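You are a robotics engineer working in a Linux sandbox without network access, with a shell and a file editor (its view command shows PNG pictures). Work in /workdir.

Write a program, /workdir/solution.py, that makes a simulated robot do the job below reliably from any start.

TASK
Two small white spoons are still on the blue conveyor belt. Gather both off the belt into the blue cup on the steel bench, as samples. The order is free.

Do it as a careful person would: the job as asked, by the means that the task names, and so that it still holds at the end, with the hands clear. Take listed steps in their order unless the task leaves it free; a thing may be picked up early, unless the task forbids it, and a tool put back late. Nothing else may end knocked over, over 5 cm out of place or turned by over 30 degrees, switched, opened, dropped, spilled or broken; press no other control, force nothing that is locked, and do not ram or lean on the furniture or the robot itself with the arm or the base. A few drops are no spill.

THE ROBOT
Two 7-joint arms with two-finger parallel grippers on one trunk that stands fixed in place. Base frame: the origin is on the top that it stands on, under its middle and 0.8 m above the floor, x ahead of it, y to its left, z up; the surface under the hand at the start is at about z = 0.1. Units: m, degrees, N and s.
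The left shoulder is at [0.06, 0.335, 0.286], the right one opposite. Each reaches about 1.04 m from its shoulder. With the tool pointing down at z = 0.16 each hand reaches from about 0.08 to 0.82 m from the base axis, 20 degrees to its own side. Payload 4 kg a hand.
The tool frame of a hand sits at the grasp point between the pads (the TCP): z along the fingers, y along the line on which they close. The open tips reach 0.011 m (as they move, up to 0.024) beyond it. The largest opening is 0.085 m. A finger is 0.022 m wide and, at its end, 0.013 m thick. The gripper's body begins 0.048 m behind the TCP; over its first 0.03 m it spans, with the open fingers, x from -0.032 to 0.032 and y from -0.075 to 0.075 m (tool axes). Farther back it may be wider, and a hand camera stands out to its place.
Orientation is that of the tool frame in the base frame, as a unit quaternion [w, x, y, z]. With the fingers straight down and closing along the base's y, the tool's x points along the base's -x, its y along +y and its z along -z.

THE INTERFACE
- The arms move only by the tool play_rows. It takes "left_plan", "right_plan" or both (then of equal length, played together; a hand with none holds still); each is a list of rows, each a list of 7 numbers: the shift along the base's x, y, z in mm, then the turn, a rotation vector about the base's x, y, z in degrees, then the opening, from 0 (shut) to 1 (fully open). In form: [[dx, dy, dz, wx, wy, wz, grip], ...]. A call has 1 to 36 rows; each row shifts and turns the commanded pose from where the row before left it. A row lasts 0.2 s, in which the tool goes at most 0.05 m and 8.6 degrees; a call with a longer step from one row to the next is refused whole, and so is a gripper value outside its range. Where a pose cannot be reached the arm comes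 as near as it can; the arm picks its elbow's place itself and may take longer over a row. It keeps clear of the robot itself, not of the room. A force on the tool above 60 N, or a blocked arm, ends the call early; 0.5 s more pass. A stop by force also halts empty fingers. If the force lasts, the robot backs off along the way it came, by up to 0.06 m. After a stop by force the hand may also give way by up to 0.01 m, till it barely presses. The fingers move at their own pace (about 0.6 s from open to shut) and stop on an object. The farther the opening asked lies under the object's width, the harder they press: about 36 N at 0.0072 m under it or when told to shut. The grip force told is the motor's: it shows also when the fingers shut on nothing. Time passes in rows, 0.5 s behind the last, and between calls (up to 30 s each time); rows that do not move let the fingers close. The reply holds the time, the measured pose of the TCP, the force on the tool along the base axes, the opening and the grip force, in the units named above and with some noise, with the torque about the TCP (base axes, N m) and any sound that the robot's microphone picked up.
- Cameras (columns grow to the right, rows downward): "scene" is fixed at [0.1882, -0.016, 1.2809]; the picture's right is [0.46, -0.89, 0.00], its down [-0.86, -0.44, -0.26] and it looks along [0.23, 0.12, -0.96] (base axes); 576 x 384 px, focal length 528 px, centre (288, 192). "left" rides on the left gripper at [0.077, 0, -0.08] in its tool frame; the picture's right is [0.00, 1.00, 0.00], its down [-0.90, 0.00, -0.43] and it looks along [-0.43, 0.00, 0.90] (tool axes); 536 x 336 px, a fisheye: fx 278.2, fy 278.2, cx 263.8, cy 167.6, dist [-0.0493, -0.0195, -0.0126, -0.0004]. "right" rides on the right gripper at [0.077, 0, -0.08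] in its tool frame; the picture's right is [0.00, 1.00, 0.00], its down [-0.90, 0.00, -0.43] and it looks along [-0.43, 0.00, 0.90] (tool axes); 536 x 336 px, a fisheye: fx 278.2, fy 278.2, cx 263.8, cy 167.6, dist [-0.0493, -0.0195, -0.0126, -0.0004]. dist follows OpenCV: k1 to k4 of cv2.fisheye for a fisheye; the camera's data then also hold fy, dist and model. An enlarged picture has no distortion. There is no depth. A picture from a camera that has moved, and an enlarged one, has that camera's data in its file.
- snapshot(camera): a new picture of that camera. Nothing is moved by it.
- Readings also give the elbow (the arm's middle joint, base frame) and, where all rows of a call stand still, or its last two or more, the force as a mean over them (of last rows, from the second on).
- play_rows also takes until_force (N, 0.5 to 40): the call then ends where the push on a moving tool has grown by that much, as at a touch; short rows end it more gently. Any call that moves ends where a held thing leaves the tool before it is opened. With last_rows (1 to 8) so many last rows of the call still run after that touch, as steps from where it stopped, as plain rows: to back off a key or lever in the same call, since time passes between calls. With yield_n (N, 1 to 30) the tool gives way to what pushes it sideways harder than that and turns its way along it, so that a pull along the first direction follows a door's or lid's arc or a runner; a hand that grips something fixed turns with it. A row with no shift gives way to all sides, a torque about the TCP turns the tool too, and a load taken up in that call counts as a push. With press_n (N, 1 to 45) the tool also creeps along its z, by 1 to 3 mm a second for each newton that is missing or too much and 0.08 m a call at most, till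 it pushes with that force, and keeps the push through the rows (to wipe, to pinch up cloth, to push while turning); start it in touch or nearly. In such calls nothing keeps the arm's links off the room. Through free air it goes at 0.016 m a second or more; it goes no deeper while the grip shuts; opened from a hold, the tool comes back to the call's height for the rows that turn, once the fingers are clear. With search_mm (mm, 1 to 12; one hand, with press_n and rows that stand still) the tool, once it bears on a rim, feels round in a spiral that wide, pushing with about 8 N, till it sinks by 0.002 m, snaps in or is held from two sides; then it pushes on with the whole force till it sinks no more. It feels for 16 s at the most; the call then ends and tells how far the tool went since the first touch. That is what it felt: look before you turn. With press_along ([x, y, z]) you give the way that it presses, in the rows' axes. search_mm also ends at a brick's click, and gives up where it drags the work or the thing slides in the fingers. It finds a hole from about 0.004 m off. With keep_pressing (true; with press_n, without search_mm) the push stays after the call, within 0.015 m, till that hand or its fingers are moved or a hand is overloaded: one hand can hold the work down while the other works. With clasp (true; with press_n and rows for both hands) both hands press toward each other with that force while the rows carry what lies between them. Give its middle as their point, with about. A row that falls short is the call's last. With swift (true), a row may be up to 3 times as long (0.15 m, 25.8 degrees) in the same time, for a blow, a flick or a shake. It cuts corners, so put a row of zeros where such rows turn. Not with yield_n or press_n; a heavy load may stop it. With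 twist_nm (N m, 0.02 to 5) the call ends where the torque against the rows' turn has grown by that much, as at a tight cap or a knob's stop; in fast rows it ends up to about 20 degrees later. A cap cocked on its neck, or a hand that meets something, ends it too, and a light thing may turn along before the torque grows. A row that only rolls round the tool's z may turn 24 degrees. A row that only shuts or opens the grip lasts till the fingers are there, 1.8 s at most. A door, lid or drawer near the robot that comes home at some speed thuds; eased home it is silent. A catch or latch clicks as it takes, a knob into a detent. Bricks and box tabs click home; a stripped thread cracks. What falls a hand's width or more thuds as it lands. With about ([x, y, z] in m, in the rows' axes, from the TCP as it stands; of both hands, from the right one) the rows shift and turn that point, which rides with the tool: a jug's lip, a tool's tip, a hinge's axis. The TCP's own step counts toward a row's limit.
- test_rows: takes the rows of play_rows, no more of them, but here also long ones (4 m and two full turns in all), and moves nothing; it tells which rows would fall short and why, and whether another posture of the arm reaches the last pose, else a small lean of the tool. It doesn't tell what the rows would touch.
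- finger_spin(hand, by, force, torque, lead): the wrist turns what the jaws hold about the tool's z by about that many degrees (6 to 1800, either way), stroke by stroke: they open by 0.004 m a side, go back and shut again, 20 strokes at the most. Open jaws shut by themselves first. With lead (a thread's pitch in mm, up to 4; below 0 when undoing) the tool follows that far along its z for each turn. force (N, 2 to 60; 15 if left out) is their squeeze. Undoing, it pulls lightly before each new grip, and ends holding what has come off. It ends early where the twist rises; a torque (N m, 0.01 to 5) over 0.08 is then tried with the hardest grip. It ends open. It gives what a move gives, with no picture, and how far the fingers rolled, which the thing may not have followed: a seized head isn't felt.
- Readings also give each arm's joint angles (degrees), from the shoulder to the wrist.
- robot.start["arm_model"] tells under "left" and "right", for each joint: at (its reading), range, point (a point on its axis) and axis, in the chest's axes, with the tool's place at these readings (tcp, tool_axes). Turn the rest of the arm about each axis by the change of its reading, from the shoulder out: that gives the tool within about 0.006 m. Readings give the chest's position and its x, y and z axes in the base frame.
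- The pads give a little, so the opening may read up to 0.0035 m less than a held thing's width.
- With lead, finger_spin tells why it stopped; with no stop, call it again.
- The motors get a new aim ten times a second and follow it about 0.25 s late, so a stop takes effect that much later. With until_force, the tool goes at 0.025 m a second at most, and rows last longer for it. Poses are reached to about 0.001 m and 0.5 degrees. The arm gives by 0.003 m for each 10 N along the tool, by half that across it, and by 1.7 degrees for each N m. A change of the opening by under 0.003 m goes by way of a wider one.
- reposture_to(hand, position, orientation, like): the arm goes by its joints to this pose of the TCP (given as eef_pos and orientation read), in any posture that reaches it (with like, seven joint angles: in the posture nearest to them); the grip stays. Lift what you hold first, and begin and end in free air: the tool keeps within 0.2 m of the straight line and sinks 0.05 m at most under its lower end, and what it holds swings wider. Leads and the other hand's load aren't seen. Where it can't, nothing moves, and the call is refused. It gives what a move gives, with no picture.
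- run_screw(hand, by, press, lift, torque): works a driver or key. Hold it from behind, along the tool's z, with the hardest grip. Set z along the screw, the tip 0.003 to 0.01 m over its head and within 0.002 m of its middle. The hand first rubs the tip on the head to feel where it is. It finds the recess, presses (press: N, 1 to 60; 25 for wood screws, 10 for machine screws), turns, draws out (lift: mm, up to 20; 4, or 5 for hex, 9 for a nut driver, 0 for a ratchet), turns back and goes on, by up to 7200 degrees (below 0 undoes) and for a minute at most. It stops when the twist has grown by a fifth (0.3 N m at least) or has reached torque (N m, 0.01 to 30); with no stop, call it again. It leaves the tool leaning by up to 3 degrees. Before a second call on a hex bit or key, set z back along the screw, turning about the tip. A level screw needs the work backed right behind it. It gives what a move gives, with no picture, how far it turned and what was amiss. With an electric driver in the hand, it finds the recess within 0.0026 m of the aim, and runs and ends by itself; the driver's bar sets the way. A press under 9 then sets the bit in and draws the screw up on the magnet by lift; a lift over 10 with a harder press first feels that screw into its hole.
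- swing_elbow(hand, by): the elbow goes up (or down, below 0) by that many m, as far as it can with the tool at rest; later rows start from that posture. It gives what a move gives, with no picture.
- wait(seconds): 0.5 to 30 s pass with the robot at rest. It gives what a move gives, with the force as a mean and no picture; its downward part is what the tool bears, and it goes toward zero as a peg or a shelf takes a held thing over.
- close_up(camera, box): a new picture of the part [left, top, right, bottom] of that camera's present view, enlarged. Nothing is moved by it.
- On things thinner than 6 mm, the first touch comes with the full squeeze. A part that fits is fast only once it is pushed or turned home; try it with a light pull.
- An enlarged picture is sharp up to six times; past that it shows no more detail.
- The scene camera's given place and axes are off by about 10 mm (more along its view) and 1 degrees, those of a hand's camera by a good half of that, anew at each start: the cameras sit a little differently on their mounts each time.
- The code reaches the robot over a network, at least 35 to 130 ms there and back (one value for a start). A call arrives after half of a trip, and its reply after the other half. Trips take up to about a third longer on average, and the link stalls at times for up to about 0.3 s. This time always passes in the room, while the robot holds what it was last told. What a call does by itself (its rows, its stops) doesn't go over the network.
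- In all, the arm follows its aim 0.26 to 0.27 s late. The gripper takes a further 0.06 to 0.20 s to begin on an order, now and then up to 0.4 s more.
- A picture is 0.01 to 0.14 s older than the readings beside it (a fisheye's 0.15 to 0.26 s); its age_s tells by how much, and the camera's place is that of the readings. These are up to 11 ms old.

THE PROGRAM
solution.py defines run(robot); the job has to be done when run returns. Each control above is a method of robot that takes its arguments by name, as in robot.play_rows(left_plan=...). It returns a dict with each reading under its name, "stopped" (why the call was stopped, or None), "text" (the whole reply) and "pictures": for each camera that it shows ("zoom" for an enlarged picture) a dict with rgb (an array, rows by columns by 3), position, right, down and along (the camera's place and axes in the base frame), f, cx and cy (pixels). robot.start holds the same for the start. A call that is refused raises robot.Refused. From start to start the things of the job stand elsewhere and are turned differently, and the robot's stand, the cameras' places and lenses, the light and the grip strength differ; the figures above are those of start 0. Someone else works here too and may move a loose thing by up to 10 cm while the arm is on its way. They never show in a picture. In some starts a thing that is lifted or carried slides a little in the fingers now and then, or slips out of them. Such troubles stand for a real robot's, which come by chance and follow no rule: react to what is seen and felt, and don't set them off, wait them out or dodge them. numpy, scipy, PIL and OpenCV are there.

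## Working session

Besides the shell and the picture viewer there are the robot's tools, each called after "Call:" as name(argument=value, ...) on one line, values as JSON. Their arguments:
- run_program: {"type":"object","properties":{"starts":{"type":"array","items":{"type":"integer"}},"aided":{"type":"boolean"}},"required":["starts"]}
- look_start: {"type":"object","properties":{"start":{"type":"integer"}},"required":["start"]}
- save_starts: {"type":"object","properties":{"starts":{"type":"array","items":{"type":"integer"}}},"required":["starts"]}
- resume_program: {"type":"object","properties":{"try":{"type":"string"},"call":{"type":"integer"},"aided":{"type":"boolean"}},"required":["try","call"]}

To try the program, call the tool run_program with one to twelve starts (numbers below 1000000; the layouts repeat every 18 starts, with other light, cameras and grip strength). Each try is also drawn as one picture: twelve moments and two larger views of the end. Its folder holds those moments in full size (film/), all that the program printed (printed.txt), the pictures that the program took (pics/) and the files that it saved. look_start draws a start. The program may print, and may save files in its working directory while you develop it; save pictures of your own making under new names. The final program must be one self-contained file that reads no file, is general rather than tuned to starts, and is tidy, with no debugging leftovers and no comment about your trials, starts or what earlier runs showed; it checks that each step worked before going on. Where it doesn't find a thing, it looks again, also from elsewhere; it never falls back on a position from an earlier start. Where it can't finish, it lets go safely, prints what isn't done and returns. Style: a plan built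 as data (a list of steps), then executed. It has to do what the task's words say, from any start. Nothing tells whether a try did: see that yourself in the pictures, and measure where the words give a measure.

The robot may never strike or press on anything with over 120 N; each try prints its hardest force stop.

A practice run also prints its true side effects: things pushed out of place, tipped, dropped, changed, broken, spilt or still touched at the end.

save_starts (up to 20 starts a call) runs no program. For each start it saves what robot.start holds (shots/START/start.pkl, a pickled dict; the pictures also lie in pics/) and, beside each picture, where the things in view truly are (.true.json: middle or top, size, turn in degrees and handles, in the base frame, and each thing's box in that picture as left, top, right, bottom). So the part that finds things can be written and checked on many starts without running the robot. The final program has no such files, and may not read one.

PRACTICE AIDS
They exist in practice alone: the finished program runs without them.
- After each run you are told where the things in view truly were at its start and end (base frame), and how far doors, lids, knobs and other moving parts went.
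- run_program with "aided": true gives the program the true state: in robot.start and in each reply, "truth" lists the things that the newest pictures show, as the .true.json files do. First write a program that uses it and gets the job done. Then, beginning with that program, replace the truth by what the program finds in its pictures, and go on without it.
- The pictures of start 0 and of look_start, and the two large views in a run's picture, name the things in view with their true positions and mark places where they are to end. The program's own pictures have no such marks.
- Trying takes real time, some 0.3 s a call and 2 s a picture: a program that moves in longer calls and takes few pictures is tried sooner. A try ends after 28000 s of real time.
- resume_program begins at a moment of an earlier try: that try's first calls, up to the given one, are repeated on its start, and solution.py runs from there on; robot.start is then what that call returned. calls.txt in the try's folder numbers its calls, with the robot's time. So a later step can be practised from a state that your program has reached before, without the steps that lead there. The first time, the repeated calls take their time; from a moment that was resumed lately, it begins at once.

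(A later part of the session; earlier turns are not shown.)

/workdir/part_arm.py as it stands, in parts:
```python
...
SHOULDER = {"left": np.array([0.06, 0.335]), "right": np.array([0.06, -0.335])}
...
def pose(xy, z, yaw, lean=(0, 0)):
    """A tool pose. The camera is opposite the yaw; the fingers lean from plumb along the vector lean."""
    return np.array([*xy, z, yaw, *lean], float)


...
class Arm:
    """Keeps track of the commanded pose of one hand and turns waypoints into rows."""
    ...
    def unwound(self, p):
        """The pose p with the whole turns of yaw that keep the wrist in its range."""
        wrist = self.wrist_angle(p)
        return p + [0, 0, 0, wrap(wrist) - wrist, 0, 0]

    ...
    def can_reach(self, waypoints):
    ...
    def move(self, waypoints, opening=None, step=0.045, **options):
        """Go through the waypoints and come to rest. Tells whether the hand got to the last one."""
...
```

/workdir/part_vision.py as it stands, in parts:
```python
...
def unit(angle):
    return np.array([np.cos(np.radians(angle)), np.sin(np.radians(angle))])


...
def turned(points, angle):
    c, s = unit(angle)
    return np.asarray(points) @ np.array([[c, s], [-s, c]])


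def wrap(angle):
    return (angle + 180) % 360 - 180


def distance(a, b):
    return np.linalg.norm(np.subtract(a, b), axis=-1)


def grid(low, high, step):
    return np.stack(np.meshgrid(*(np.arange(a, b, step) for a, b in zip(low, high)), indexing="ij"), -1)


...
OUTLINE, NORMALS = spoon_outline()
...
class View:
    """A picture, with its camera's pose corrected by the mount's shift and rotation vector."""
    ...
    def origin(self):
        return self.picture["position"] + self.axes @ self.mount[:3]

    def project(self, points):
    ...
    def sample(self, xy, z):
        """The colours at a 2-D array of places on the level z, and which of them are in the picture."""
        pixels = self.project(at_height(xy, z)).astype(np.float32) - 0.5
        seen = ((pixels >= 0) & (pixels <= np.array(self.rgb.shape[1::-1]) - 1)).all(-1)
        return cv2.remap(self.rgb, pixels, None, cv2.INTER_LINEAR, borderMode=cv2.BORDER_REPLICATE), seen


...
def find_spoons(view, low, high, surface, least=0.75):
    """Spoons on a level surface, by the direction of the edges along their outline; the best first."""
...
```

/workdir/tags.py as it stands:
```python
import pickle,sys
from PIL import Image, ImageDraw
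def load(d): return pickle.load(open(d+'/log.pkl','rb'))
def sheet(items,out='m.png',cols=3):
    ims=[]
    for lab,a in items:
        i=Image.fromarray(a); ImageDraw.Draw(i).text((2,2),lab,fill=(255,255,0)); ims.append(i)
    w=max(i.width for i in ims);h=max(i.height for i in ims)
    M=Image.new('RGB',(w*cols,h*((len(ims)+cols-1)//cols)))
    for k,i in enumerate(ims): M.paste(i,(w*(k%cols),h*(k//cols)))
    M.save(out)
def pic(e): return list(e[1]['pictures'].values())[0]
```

```bash
cd /workdir; cat > exp_body2.py <<'EOF'
import pickle
np.set_printoptions(precision=4,suppress=True,linewidth=200)
def things(r,n): return [t for t in r['truth'] if t['name']==n]
def run(robot):
    log=[('start',robot.start,None)]
    try: job(robot,log)
    finally: pickle.dump(log,open('log.pkl','wb'))
def job(robot,log):
    L=Arm(robot,'left'); A=Arm(robot,'right')
    def snap(tag,c='right'):
        r=robot.snapshot(camera=c); log.append((tag,r,A.reply)); return r
    # the left camera looks level at the right hand
    L.move([pose((0.42,0.24),0.36,-90)]); L.move([pose((0.42,0.16),0.36,-90,(0,-64))])
    for yaw,w in ((-180,0.0),(-90,0.0),(-90,0.04),(-180,0.04)):
        A.move([pose((0.42,-0.2),0.37,yaw)],w); snap('hand','left')
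    L.move([pose((0.42,0.24),0.42,-90)])
    L.move([pose(SHOULDER['left']+0.38*unit(50),0.42,0)])
    for z in (0.03,0.07,0.12,0.2,0.3,0.36):
        row=[]
        for ln in (0,10,20,30):
            lo,hi=0.6,0.95
            for i in range(6):
                d=(lo+hi)/2
                if A.can_reach([pose(SHOULDER['right']+d*unit(40),z,-90,ln*unit(40))]): lo=d
                else: hi=d
            row.append(round(lo,3))
        print(z,row)
    W=np.array(things(robot.start,'measuring wheel')[0]['centre'][:2])
    for xy,yaw in (((0.09,0.2),90),((0.0,0.17),0),((0.09,0.2),-90),((0.18,0.15),180)):
        p=A.unwound(pose(W+xy+0.077*unit(yaw),0.22,yaw)); A.move([p],0.085); snap('valve')
EOF
cat part_vision.py part_arm.py exp_body2.py > solution.py
```

```text
(no output)
```

Call:
run_program(starts=[4], aided=true)

```text
start 4: the program ran to its end; ended at 54 s after 164 calls; force stops 0; side effects: none; picture: runs/011_start4/film.png
truly, at the start (base frame, m): plastic spoon middle [0.538, -0.038, 0.103], turned 22.0 degrees; sample cup middle [0.139, 0.196, 0.028], turned 78.0 degrees; plastic spoon middle [0.511, -0.168, 0.103], turned 79.0 degrees; encoder arm middle [0.331, 0.081, 0.129], turned to -0.0 degrees (shut 0.0, open 100.0); measuring wheel middle [0.315, 0.044, 0.132], turned to -0.0 degrees (shut 0.0, open 360.0); sensor cable middle [0.642, -0.453, 0.14]; pressure knob middle [0.5, 0.484, 0.232], turned to 180.0 degrees (shut 0.0, open 180.0); scorched spoon middle [0.329, -0.395, 0.007], turned -93.0 degrees; tub lid middle [0.3, 0.355, 0.056], turned -90.0 degrees; catch tray middle [0.254, -0.121, 0.025], turned -90.0 degrees; inspection dish middle [0.295, -0.425, 0.008], turned -90.0 degrees; batch tub middle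 [0.3, 0.355, 0.029], turned -90.0 degrees; air shut-off valve middle [0.5, 0.55, 0.231], turned to 90.0 degrees (shut 0.0, open 90.0); main switch middle [0.321, -0.555, 0.082], turned to 90.0 degrees (shut 0.0, open 90.0); scorched spoon middle [0.264, -0.456, 0.007], turned 86.0 degrees; sensor cable middle [0.805, -0.463, 0.14]
truly, at the end (base frame, m): plastic spoon middle [0.538, -0.038, 0.103], turned 22.0 degrees; sample cup middle [0.139, 0.196, 0.028], turned 78.0 degrees; plastic spoon middle [0.511, -0.168, 0.103], turned 79.0 degrees; encoder arm middle [0.331, 0.081, 0.129], turned to -0.0 degrees (shut 0.0, open 100.0); measuring wheel middle [0.315, 0.044, 0.132], turned to -0.0 degrees (shut 0.0, open 360.0); pressure knob middle [0.5, 0.484, 0.232], turned to 180.0 degrees (shut 0.0, open 180.0); air shut-off valve middle [0.5, 0.55, 0.231], turned to 90.0 degrees (shut 0.0, open 90.0); tub lid middle [0.3, 0.355, 0.056], turned -90.0 degrees; batch tub middle [0.3, 0.355, 0.029], turned -90.0 degrees; condensate cup middle [0.5, 0.489, 0.035], turned -90.0 degrees; bench scale middle [0.23, 0.5, 0.021], turned -90.0 degrees; catch tray middle [0.254, -0.121, 0.025], turned -90.0 degrees; sensor cable middle [0.811, 0.264, 0.125]; front pusher middle [0.8, 0.218, 0.072], slid to 0.0 (shut 0.0, open 0.06); marker pen middle [0.34, 0.62, 0.009], turned -10.0 degrees; spray bottle middle [0.53, 0.7, 0.135], turned -70.0 degrees
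truly, parts that move: encoder arm turns from 0 (shut) to 100 (open) degrees: -0 at the start, -0 to -0 on the way, -0 at the end; measuring wheel turns from 0 (shut) to 360 (open) degrees: -0 at the start, -0 to -0 on the way, -0 at the end; pressure knob turns from 0 (shut) to 180 (open) degrees: 180 at the start, 180 to 180 on the way, 180 at the end; air shut-off valve turns from 0 (shut) to 90 (open) degrees: 90 at the start, 90 to 90 on the way, 90 at the end; main switch turns from 0 (shut) to 90 (open) degrees: 90 at the start, 90 to 90 on the way, 90 at the end; tare key slides from 0 (shut) to 2 (open) mm: -0 at the start, -0 to -0 on the way, -0 at the end; front pusher slides from 0 (shut) to 60 (open) mm: 0 at the start, 0 to 0 on the way, 0 at the end
0.03 [0.737, 0.791, 0.846, 0.895]
0.07 [0.731, 0.786, 0.841, 0.89]
0.12 [0.726, 0.78, 0.835, 0.884]
0.2 [0.704, 0.759, 0.819, 0.873]
0.3 [0.666, 0.72, 0.78, 0.835]
0.36 [0.627, 0.688, 0.748, 0.808]
```

```bash
cd /workdir; cat > t6.py <<'EOF'
from part_vision import *; from tags import *; import pickle
L=load('runs/011_start4'); it=[]
for e in L:
    if e[0]=='hand':
        v=View(pic(e)); tcp=np.array(e[2]['right_eef_pos'])
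        a,b=np.meshgrid(np.arange(-0.13,0.13,0.0005),np.arange(0.2,-0.05,-0.0005))
        P=tcp+np.stack([a,0*a,b],-1); px=v.project(P).astype(np.float32)-0.5
        im=cv2.remap(pic(e)['rgb'],px,None,cv2.INTER_CUBIC); im[::40,::3]=(255,0,0); im[::3,20::40]=(255,0,0); im[400,:]=(0,255,0); im[:,260]=(0,255,0)
        it.append((str(np.round(v.origin-tcp,2)),im))
for e in L:
    if e[0]=='valve': it.append(('valve',pic(e)['rgb']))
sheet(it[:4],'m.png',4); sheet(it[4:],'m2.png',2)
EOF
python t6.py
```

```text
(no output)
```

View /workdir/m.png

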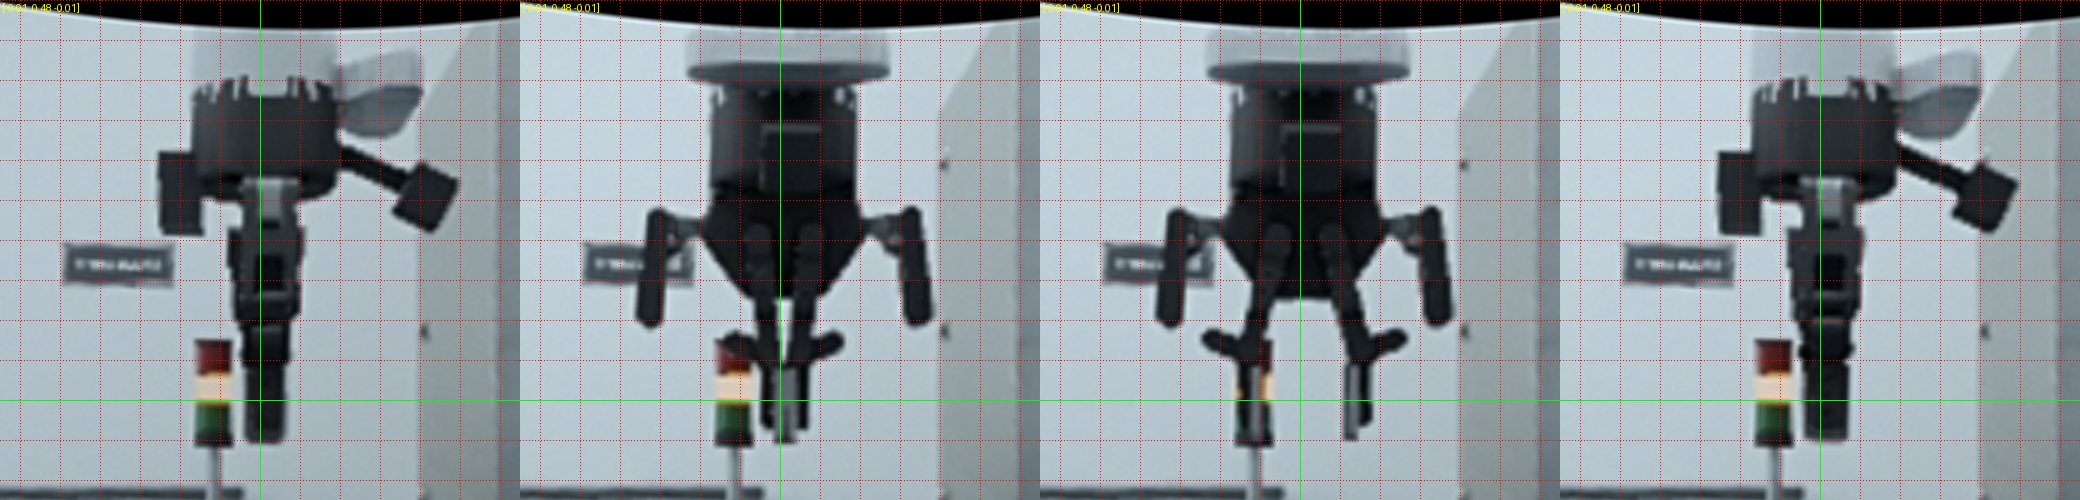

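View /workdir/m2.png

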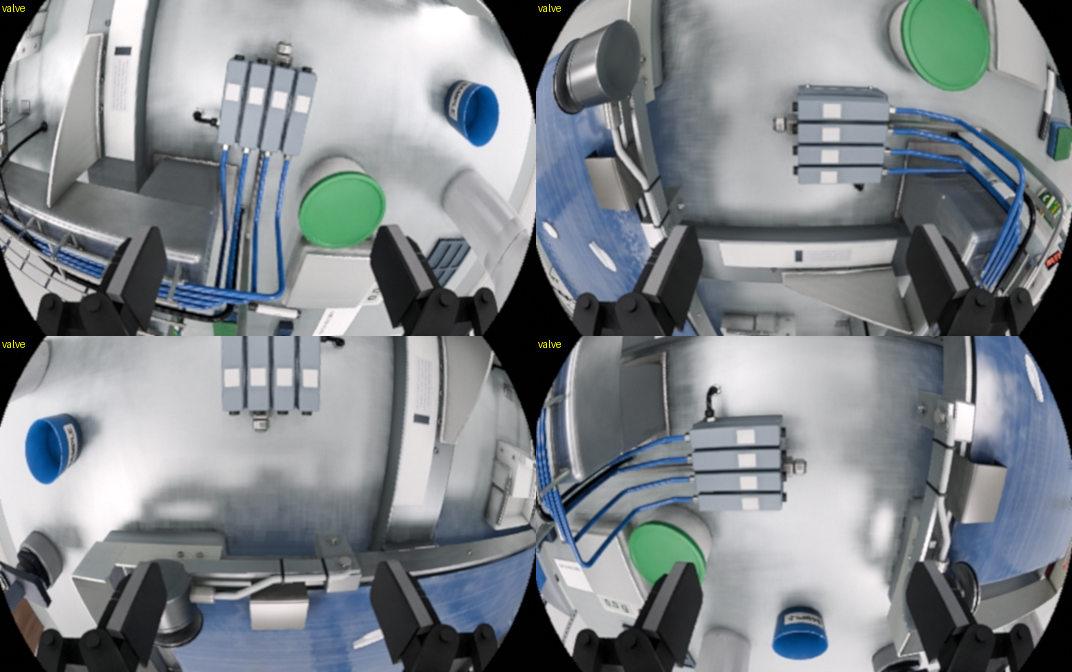

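```bash
cd /workdir; cat > t7.py <<'EOF'
from part_vision import *; from tags import *; import pickle
m=pickle.load(open('mounts.pkl','rb'))[4]
V=[View(pic(e),m) for e in load('runs/011_start4') if e[0]=='valve']
C=np.array([0.315-0.028,0.044+0.012,0])
def tri(name,obs):
    f=least_squares(lambda p:np.concatenate([V[k].project(p)-(u,v) for k,u,v in obs]),[0.35,0.15,0.05],loss='soft_l1')
    print(name,np.round(f.x-C,3),np.round(f.fun))
tri('label +x',[(0,232,92),(1,294,175),(2,308,42),(3,210,100)])
tri('label -x',[(0,300,104),(1,295,111),(2,232,41),(3,214,168)])
tri('front top +x',[(0,228,60),(1,263,184),(2,319,75),(3,245,82)])
tri('front top -x',[(0,318,72),(1,263,101),(2,222,75),(3,244,173)])
tri('fitting',[(0,285,43),(1,238,125),(2,261,94),(3,270,131)])
tri('cable',[(0,194,113),(3,182,52)])
tri('beam label mark',[(0,122,50),(1,293,255),(2,422,83)])
tri('gusset tip',[(0,103,35),(1,248,273),(2,446,106)])
tri('gusset top',[(0,50,208),(1,374,333)])
tri('hose bend',[(0,283,296),(1,486,162),(3,48,230)])
tri('pivot bolt',[(1,143,209),(2,335,205),(3,385,72)])
tri('arm tie',[(1,112,188),(2,286,234),(3,405,162)])
tri('arm tie2',[(1,126,222),(2,327,229),(3,406,108)])
EOF
python t7.py; python - <<'EOF'
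import sys; sys.path.insert(0,'/workdir')
from tags import *
seen={}
for d in ('runs/011_start4','runs/009_start4'):
  for e in load('/workdir/'+d):
    for t in e[1].get('truth',[]): seen[t['name'],tuple(t['centre'])]=t
import numpy as np
for (n,c),t in seen.items(): print(n,np.round(np.array(c)-[0.287,0.056,0],3),t.get('size'),t.get('yaw'),t.get('foot_top_z',t.get('top_z')),t.get('corners') and np.round(np.array(t['corners'])-[0.287,0.056,0],2).tolist())
EOF
```

```text
label +x [0.152 0.188 0.058] [ 2.  1. -0. -0.  1. -0.  0. -0.]
label -x [0.089 0.188 0.061] [ 2.  1.  2.  0.  1.  1.  1. -1.]
front top +x [0.164 0.159 0.051] [-1. -1. -0. -2.  2. -0. -0.  2.]
front top -x [0.081 0.159 0.058] [-1.  4. -0. -1.  1. -0.  2.  1.]
fitting [0.113 0.135 0.026] [ 0.  1.  1. -0.  1.  1.  1. -0.]
cable [0.196 0.223 0.019] [ 0. -1. -1.  0.]
beam label mark [0.288 0.159 0.026] [  0.   1. -30.   0.   0.  -0.]
gusset tip [0.311 0.139 0.04 ] [-1. -1.  0.  1. -4. -1.]
gusset top [0.307 0.285 0.154] [ 0. -1.  2.  1.]
hose bend [0.087 0.315 0.169] [ 0. -0.  4.  0.  1. -0.]
pivot bolt [0.183 0.039 0.072] [ 3. -0.  0. -0.  2.  0.]
arm tie [0.127 0.043 0.128] [ 0.  0. -5.  8. -2. -2.]
arm tie2 [0.164 0.044 0.12 ] [ 2. -0. -1.  4. -0. -0.]
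plastic spoon [ 0.251 -0.094  0.103] [0.052, 0.026, 0.006] 22.0 [0.1, 0.106] None
sample cup [-0.148  0.14   0.028] [0.084, 0.082, 0.055] 78.0 [0.0, 0.055] None
plastic spoon [ 0.224 -0.224  0.103] [0.052, 0.026, 0.006] 79.0 [0.1, 0.106] None
encoder arm [0.044 0.025 0.129] None None None None
measuring wheel [ 0.028 -0.012  0.132] None None None None
sensor cable [ 0.355 -0.509  0.14 ] None None 0.185 [[0.46, -0.46, 0.11], [0.46, -0.46, 0.11], [0.25, -0.53, 0.18], [0.25, -0.53, 0.18]]
pressure knob [0.213 0.428 0.232] None None None None
scorched spoon [ 0.042 -0.451  0.007] [0.052, 0.026, 0.006] -93.0 [0.004, 0.01] None
tub lid [0.013 0.299 0.056] [0.106, 0.106, 0.01] -90.0 [0.052, 0.061] None
catch tray [-0.033 -0.177  0.025] [0.37, 0.201, 0.05] -90.0 [0.0, 0.05] None
inspection dish [ 0.008 -0.481  0.008] [0.135, 0.11, 0.016] -90.0 [0.0, 0.016] None
batch tub [0.013 0.299 0.029] [0.098, 0.098, 0.057] -90.0 [0.0, 0.057] None
air shut-off valve [0.213 0.494 0.231] None None None None
main switch [ 0.034 -0.611  0.082] None None None None
scorched spoon [-0.023 -0.512  0.007] [0.052, 0.026, 0.006] 86.0 [0.004, 0.01] None
sensor cable [ 0.518 -0.519  0.14 ] None None 0.183 [[0.68, -0.49, 0.11], [0.68, -0.49, 0.11], [0.36, -0.53, 0.18], [0.36, -0.53, 0.18]]
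air hose [0.484 0.269 0.151] None None 0.188 [[0.51, 0.26, 0.1], [0.44, 0.28, 0.19], [0.44, 0.28, 0.19], [0.51, 0.26, 0.1]]
condensate cup [0.213 0.433 0.035] [0.068, 0.066, 0.07] -90.0 [0.0, 0.07] None
bench scale [-0.057  0.444  0.021] [0.14, 0.19, 0.042] -90.0 [0.0, 0.042] None
valve cable [0.446 0.274 0.088] None None 0.172 [[0.45, 0.27, 0.0], [0.44, 0.28, 0.17], [0.44, 0.28, 0.17], [0.45, 0.27, 0.0]]
tare key [-0.125  0.401  0.036] None None None None
sensor cable [0.524 0.208 0.125] None None 0.175 [[0.68, 0.12, 0.11], [0.37, 0.28, 0.18], [0.37, 0.28, 0.18], [0.68, 0.12, 0.11]]
marker pen [0.053 0.564 0.009] [0.135, 0.02, 0.018] -10.0 [0.0, 0.018] None
spray bottle [0.243 0.644 0.135] [0.111, 0.058, 0.27] -70.0 [0.0, 0.27] None
front pusher [0.513 0.162 0.072] None None None None
spray bottle trigger [0.231 0.678 0.225] None None None None
pre-inked stamp [0.003 0.644 0.038] [0.062, 0.03, 0.076] -90.0 [0.0, 0.076] None
sponge [0.113 0.644 0.016] None None 0.032 [[0.15, 0.6, 0.0], [0.14, 0.69, 0.0], [0.08, 0.69, 0.02], [0.09, 0.6, 0.03]]
batch card [-0.107  0.619  0.001] [0.127, 0.076, 0.002] -86.0 [0.0, 0.002] None
reject tray [0.563 0.046 0.02 ] [0.064, 0.17, 0.04] -90.0 [0.0, 0.04] None
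scrap cup [-0.112 -0.491  0.028] [0.084, 0.082, 0.055] -90.0 [0.0, 0.055] None
```

```bash
cd /workdir; cat > t8.py <<'EOF'
from part_vision import *; from tags import *; import pickle
np.set_printoptions(precision=3,suppress=True,linewidth=200)
M=pickle.load(open('mounts.pkl','rb')); it=[]
for s in (1,5,12):
    for e in load(f'runs/010_start{s}'):
        if e[0] not in ('search','benchnadir'): continue
        v=View(pic(e),M.get(s,np.zeros(6))); T=[t for t in e[1]['truth'] if t['name']=='plastic spoon' and t['centre'][2]<0.005]
        if not T: continue
        t=min(T,key=lambda t:distance(t['centre'][:2],v.origin[:2])); c=np.array(t['centre'][:2])
        out=find_spoons(v,c-0.15,c+0.15,0,0.5)
        print(s,e[0],round(v.origin[2],2),'off',round(distance(c,v.origin[:2]),2),t['tilt'],' '.join(f"{o.score:.2f}"+(f"[{distance(o.xy,c)*1000:.0f}mm {wrap(o.yaw-t['yaw']):.0f} up={o.face_up} s{o.scale:.2f}]" if distance(o.xy,c)<0.02 else '') for o in out[:4]))
        it.append((f'{s} {e[0]}',v.sample(grid(c-0.06,c+0.06,0.0006),0.004)[0].astype(np.uint8)[::-1,::-1].copy()))
sheet(it,'m.png',9)
EOF
python t8.py
```

```text
1 search 0.33 off 0.06 180 0.74[3mm -0 up=False s0.99] 0.68 0.67 0.62
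1 search 0.33 off 0.13 180 0.69[4mm -1 up=False s0.95] 0.62 0.60 0.59
1 search 0.26 off 0.04 180 0.67[2mm 2 up=False s0.96] 0.59 0.55 0.52
1 benchnadir 0.26 off 0.01 180 0.62[1mm 1 up=False s0.95] 0.50 0.50
1 benchnadir 0.2 off 0.02 180 0.62 0.60 0.59[2mm -0 up=False s0.96] 0.58
1 benchnadir 0.2 off 0.02 180 0.62 0.60 0.57[3mm 1 up=False s0.97] 0.54
1 search 0.32 off 0.16 0 0.83[4mm -0 up=True s0.99] 0.64 0.60 0.59
1 search 0.33 off 0.14 180 0.89[6mm 1 up=False s0.98] 0.58 0.57 0.55
1 search 0.27 off 0.11 180 0.85[3mm 0 up=False s1.00] 0.58 0.56 0.55
1 benchnadir 0.26 off 0.01 180 0.71[2mm -2 up=False s0.98] 0.62 0.54 0.53
1 benchnadir 0.23 off 0.02 180 0.75[2mm -2 up=False s0.99] 0.55 0.53 0.51
1 benchnadir 0.23 off 0.03 180 0.74[0mm -1 up=False s0.99] 0.55 0.54 0.54
1 benchnadir 0.24 off 0.01 180 0.64[3mm 0 up=False s0.98] 0.58 0.53 0.51
1 benchnadir 0.22 off 0.02 180 0.72[2mm -2 up=False s0.99] 0.58 0.54
5 search 0.34 off 0.07 180 0.67[1mm 0 up=False s0.99] 0.60 0.59 0.58
5 search 0.34 off 0.19 180 0.69 0.67 0.61 0.59
5 search 0.28 off 0.1 180 0.56
5 benchnadir 0.27 off 0.02 180 
5 benchnadir 0.2 off 0.02 180 
5 benchnadir 0.2 off 0.01 180 
5 search 0.34 off 0.03 180 0.65 0.61 0.59 0.58
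5 search 0.34 off 0.17 180 0.60 0.59 0.59 0.58
5 search 0.28 off 0.09 180 0.61 0.54 0.52 0.51
5 benchnadir 0.27 off 0.02 180 0.63 0.60 0.59 0.58
5 benchnadir 0.19 off 0.01 180 0.67[1mm 1 up=False s0.96] 0.58 0.56 0.56
5 benchnadir 0.2 off 0.02 180 0.63[1mm 1 up=False s0.96] 0.56 0.55 0.55
12 search 0.34 off 0.19 0 0.66 0.62 0.62 0.55
12 search 0.34 off 0.05 0 0.76[4mm 2 up=True s1.00] 0.62 0.57 0.56
12 search 0.28 off 0.12 0 0.61[5mm 2 up=True s0.97] 0.55
12 benchnadir 0.27 off 0.02 0 0.76[4mm 2 up=True s1.00] 0.58 0.54 0.54
12 benchnadir 0.21 off 0.02 0 0.67[4mm 1 up=True s0.99] 0.57 0.52
12 benchnadir 0.2 off 0.02 0 0.64[4mm 1 up=True s0.99] 0.53
12 benchnadir 0.21 off 0.01 0 0.65 0.61[5mm 2 up=True s0.99] 0.55 0.53
12 benchnadir 0.21 off 0.02 0 0.66[4mm 1 up=True s0.99] 0.59 0.51 0.51
12 search 0.34 off 0.07 0 0.84 0.79[4mm 0 up=True s0.99] 0.63 0.60
12 search 0.34 off 0.12 0 0.83 0.69[4mm 2 up=True s1.00]
12 search 0.28 off 0.04 0 0.85 0.71[3mm 2 up=True s0.99] 0.53
12 benchnadir 0.27 off 0.02 0 0.81 0.75[5mm 1 up=True s0.97]
12 benchnadir 0.2 off 0.02 0 0.79 0.65[5mm 1 up=True s0.96]
12 benchnadir 0.2 off 0.02 0 0.78 0.68[5mm 1 up=True s0.97]
```

View /workdir/m.png

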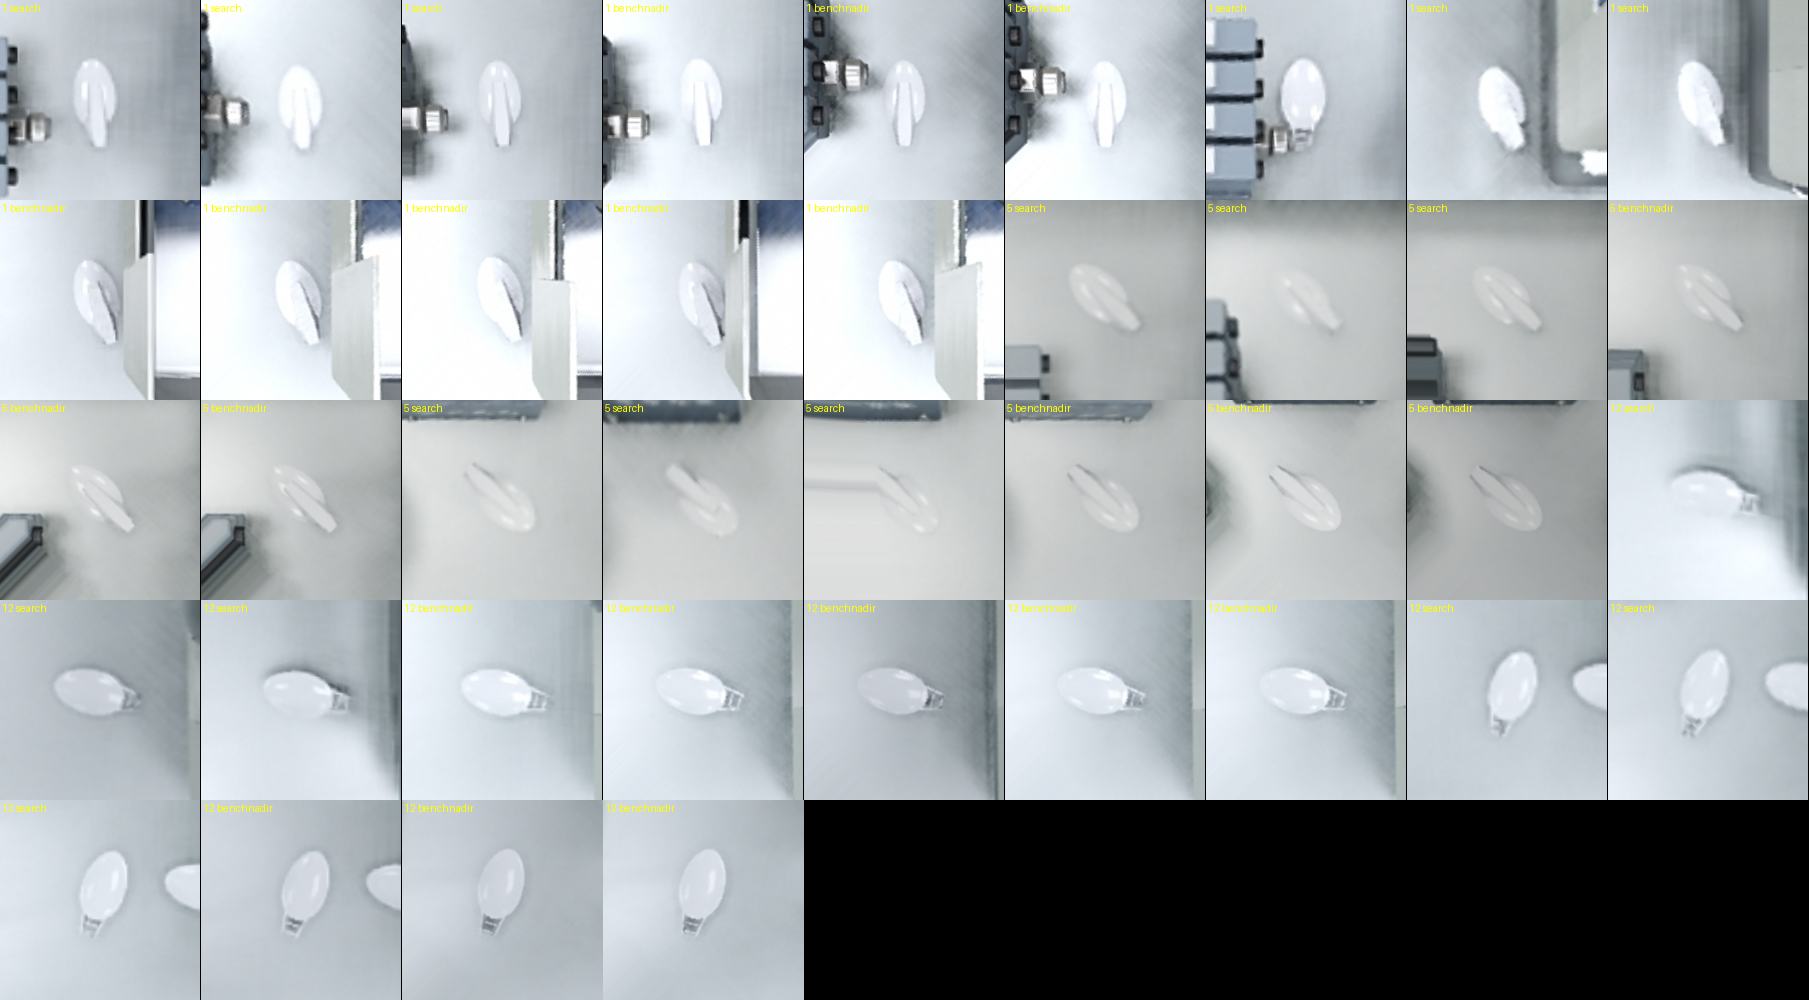

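```bash
cd /workdir; cat > t9.py <<'EOF'
from part_vision import *; from tags import *; import pickle
np.set_printoptions(precision=2,suppress=True,linewidth=250)
M=pickle.load(open('mounts.pkl','rb')); D=[]
for d,tags in [(f'010_start{s}',('search','benchnadir')) for s in (1,5,12)]+[(f'008_start{s}',('survey',)) for s in range(6)]:
    s=int(d.split('start')[1])
    for e in load('runs/'+d):
        if e[0] not in tags: continue
        v=View(pic(e),M.get(s,np.zeros(6))); z=0.1 if e[0]=='survey' else 0
        T=[np.array(t['centre'][:2]) for t in e[1]['truth'] if t['name']=='plastic spoon' and abs(t['centre'][2]-z-0.003)<0.002]
        if not T: continue
        c=min(T,key=lambda t:distance(t,v.origin[:2])); P=grid(c-0.13,c+0.13,0.001); rgb,seen=v.sample(P,z+0.004)
        D.append((s,z,P,rgb,seen,c,T))
K={}
for pw in (1,2):
    K[pw]=[]
    for yaw in range(0,360,10):
        k=np.zeros((59,59),complex); cells=np.round(turned(OUTLINE,yaw)/0.001).astype(int)+29
        np.add.at(k,tuple(cells.T),(turned(NORMALS,yaw)@[1,1j])**pw/len(cells)); K[pw].append(k)
def score(rgb,seen,pw,floor,sig,hp):
    g=rgb[...,:2].mean(-1); r=cv2.GaussianBlur(g,(0,0),sig)
    if hp: r=r-cv2.GaussianBlur(g,(0,0),hp)
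    sl=-(cv2.Sobel(r,-1,0,1)+1j*cv2.Sobel(r,-1,1,0))/8
    E=(sl/np.sqrt(np.abs(sl)**2+floor**2))**pw*seen
    return np.max([sum(cv2.filter2D(p(E).astype(np.float32),-1,p(k),borderType=0) for p in (np.real,np.imag)) for k in K[pw]],0)
for pw,floor,sig,hp in ((2,0.7,0.7,0),(2,0.4,0.9,0),(1,0.7,0.7,0),(1,0.4,0.9,0),(1,0.5,0.8,4),(1,1,0.8,4),(2,0.5,0.8,4)):
    R=[]
    for s,z,P,rgb,seen,c,T in D:
        S=score(rgb,seen,pw,floor,sig,hp); far=np.min([distance(P,t) for t in T],0)>0.03
        R.append((z,S[distance(P,c)<0.01].max(),S[far].max()))
    R=np.array(R); b=R[:,0]==0
    print(pw,floor,sig,hp,'bench true',np.percentile(R[b,1],[0,5,10,25,50]),'false',np.percentile(R[b,2],[50,90,100]),'| belt true',np.percentile(R[~b,1],[0,10,25,50]),'false',np.percentile(R[~b,2],[50,90,100]))
EOF
python t9.py
```

```text
2 0.7 0.7 0 bench true [0.44 0.64 0.66 0.74 0.82] false [0.65 0.71 0.72] | belt true [0.45 0.52 0.94 0.96] false [0.62 0.65 0.67]
2 0.4 0.9 0 bench true [0.52 0.67 0.69 0.76 0.82] false [0.68 0.74 0.78] | belt true [0.46 0.52 0.95 0.96] false [0.66 0.69 0.71]
1 0.7 0.7 0 bench true [0.42 0.56 0.57 0.65 0.73] false [0.76 0.89 0.91] | belt true [0.52 0.58 0.98 0.99] false [0.74 0.81 0.88]
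1 0.4 0.9 0 bench true [0.51 0.59 0.6  0.67 0.75] false [0.81 0.91 0.93] | belt true [0.54 0.6  0.99 0.99] false [0.78 0.86 0.9 ]
1 0.5 0.8 4 bench true [0.35 0.39 0.43 0.59 0.72] false [0.66 0.75 0.78] | belt true [0.45 0.61 0.92 0.98] false [0.67 0.7  0.73]
1 1 0.8 4 bench true [0.31 0.36 0.42 0.54 0.7 ] false [0.62 0.71 0.74] | belt true [0.43 0.56 0.91 0.98] false [0.61 0.64 0.69]
2 0.5 0.8 4 bench true [0.48 0.6  0.64 0.71 0.8 ] false [0.66 0.75 0.77] | belt true [0.41 0.6  0.88 0.93] false [0.56 0.61 0.67]
```

```bash
cd /workdir; python - <<'EOF'
src=open('t9.py').read()
src=src[:src.index('K={}')]+'''
def kernels(zm):
    out=[]
    for yaw in range(0,360,10):
        k=np.zeros((59,59),complex); cells=np.round(turned(OUTLINE,yaw)/0.001).astype(int)+29
        n=(turned(NORMALS,yaw)@[1,1j])**2; m=n-zm*n.mean(); m/=np.real(m*n.conj()).sum()
        np.add.at(k,tuple(cells.T),m); out.append(k)
    return out
def score(rgb,seen,K,floor,sig,ad,w):
    g=rgb[...,:2].mean(-1); r=cv2.GaussianBlur(g,(0,0),sig)
    sl=-(cv2.Sobel(r,-1,0,1)+1j*cv2.Sobel(r,-1,1,0))/8
    a=np.abs(sl).astype(np.float32)
    fl=floor+ad*cv2.GaussianBlur(a,(0,0),w)
    E=sl**2/(a**2+fl**2)*seen
    return np.max([sum(cv2.filter2D(p(E).astype(np.float32),-1,p(k),borderType=0) for p in (np.real,np.imag)) for k in K],0)
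for zm,floor,sig,ad,w in ((1,0.6,0.7,0,3),(1,0.3,0.8,0,3),(1,0.3,0.7,0.5,4),(1,0.2,0.7,1,6),(1,0.2,0.7,1,12),(1,0.1,1.0,0.7,8),(0,0.2,0.7,1,8)):
    R=[];K=kernels(zm)
    for s,z,P,rgb,seen,c,T in D:
        if not seen[distance(P,c)<0.03].all(): continue
        S=score(rgb,seen,K,floor,sig,ad,w); far=np.min([distance(P,t) for t in T],0)>0.03
        R.append((z,S[distance(P,c)<0.01].max(),S[far].max()))
    R=np.array(R); b=R[:,0]==0
    print(zm,floor,sig,ad,w,'bench true',np.percentile(R[b,1],[0,5,10,25,50]),'false',np.percentile(R[b,2],[50,90,100]),'| belt true',np.percentile(R[~b,1],[0,10,25,50]),'false',np.percentile(R[~b,2],[50,90,100]))
'''
open('t10.py','w').write(src)
EOF
python t10.py
```

```text
1 0.6 0.7 0 3 bench true [0.54 0.64 0.64 0.7  0.79] false [0.6  0.66 0.7 ] | belt true [0.52 0.67 0.91 0.93] false [0.63 0.68 0.72]
1 0.3 0.8 0 3 bench true [0.63 0.66 0.67 0.73 0.8 ] false [0.62 0.68 0.83] | belt true [0.53 0.67 0.91 0.93] false [0.66 0.72 0.74]
1 0.3 0.7 0.5 4 bench true [0.48 0.55 0.57 0.62 0.71] false [0.49 0.55 0.58] | belt true [0.48 0.61 0.85 0.89] false [0.51 0.56 0.56]
1 0.2 0.7 1 6 bench true [0.38 0.45 0.48 0.54 0.62] false [0.42 0.47 0.49] | belt true [0.46 0.55 0.79 0.85] false [0.38 0.47 0.49]
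1 0.2 0.7 1 12 bench true [0.38 0.47 0.51 0.55 0.65] false [0.44 0.5  0.52] | belt true [0.47 0.58 0.85 0.89] false [0.41 0.5  0.52]
1 0.1 1.0 0.7 8 bench true [0.49 0.54 0.55 0.61 0.7 ] false [0.49 0.55 0.56] | belt true [0.49 0.61 0.87 0.9 ] false [0.48 0.55 0.57]
0 0.2 0.7 1 8 bench true [0.4  0.47 0.53 0.57 0.68] false [0.45 0.5  0.53] | belt true [0.42 0.54 0.85 0.89] false [0.42 0.46 0.51]
```

```bash
cd /workdir; python - <<'EOF'
src=open('t10.py').read()
src=src[:src.index('for zm,floor')]+'''
WW={0:(0.315,0.094),1:(0.365,0.044),2:(0.315,0.044),3:(0.365,0.044),4:(0.315,0.044),5:(0.365,-0.306),12:(0.365,0.044)}
def valid(s,z,P):
    x,y=np.moveaxis(P-WW[s]-[-0.028,0.012],-1,0)
    if z: return (x>0)&(y<0)&(y>-0.347)&~((x<0.155)&(y>-0.02))&~((x<0.155)&(x>0.1)&(y<-0.32))
    return ~((x>-0.09)&(y<0.02))&~((x>0)&(x<0.205)&(y<0.045))&~((x>0.08)&(x<0.17)&(y>0.155))&(x<0.25)&~((x>0.07)&(y>0.25))
for zm,floor,sig,ad,w in ((0,0.2,0.8,0.7,8),(1,0.2,0.8,0.7,8),(1,0.3,0.8,0.5,6),(1,0.4,0.8,0.3,6),(1,0.3,1.1,0.3,6)):
    R=[];K=kernels(zm)
    for s,z,P,rgb,seen,c,T in D:
        if not seen[distance(P,c)<0.03].all(): continue
        S=score(rgb,seen,K,floor,sig,ad,w); far=(np.min([distance(P,t) for t in T],0)>0.03)&valid(s,z,P)
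        R.append((z,S[distance(P,c)<0.01].max(),S[far].max()))
    R=np.array(R); b=R[:,0]==0
    print(zm,floor,sig,ad,w,'bench true',np.percentile(R[b,1],[0,5,10,25,50]),'false',np.percentile(R[b,2],[50,90,100]),'| belt true',np.percentile(R[~b,1],[0,10,25,50]),'false',np.percentile(R[~b,2],[50,90,100]),'rank1',np.mean(R[b,1]>R[b,2]))
'''
open('t11.py','w').write(src)
EOF
python t11.py
```

```text
0 0.2 0.8 0.7 8 bench true [0.47 0.55 0.59 0.65 0.73] false [0.44 0.54 0.57] | belt true [0.43 0.58 0.9  0.93] false [0.48 0.51 0.52] rank1 0.9743589743589743
1 0.2 0.8 0.7 8 bench true [0.46 0.53 0.54 0.6  0.7 ] false [0.44 0.51 0.55] | belt true [0.48 0.61 0.86 0.9 ] false [0.47 0.51 0.53] rank1 1.0
1 0.3 0.8 0.5 6 bench true [0.49 0.56 0.58 0.63 0.73] false [0.47 0.53 0.56] | belt true [0.49 0.62 0.87 0.91] false [0.5  0.56 0.57] rank1 1.0
1 0.4 0.8 0.3 6 bench true [0.52 0.6  0.61 0.66 0.76] false [0.5  0.58 0.6 ] | belt true [0.5  0.65 0.89 0.92] false [0.55 0.61 0.64] rank1 1.0
1 0.3 1.1 0.3 6 bench true [0.55 0.6  0.61 0.67 0.74] false [0.51 0.6  0.63] | belt true [0.51 0.64 0.9  0.93] false [0.57 0.63 0.66] rank1 0.9743589743589743
```

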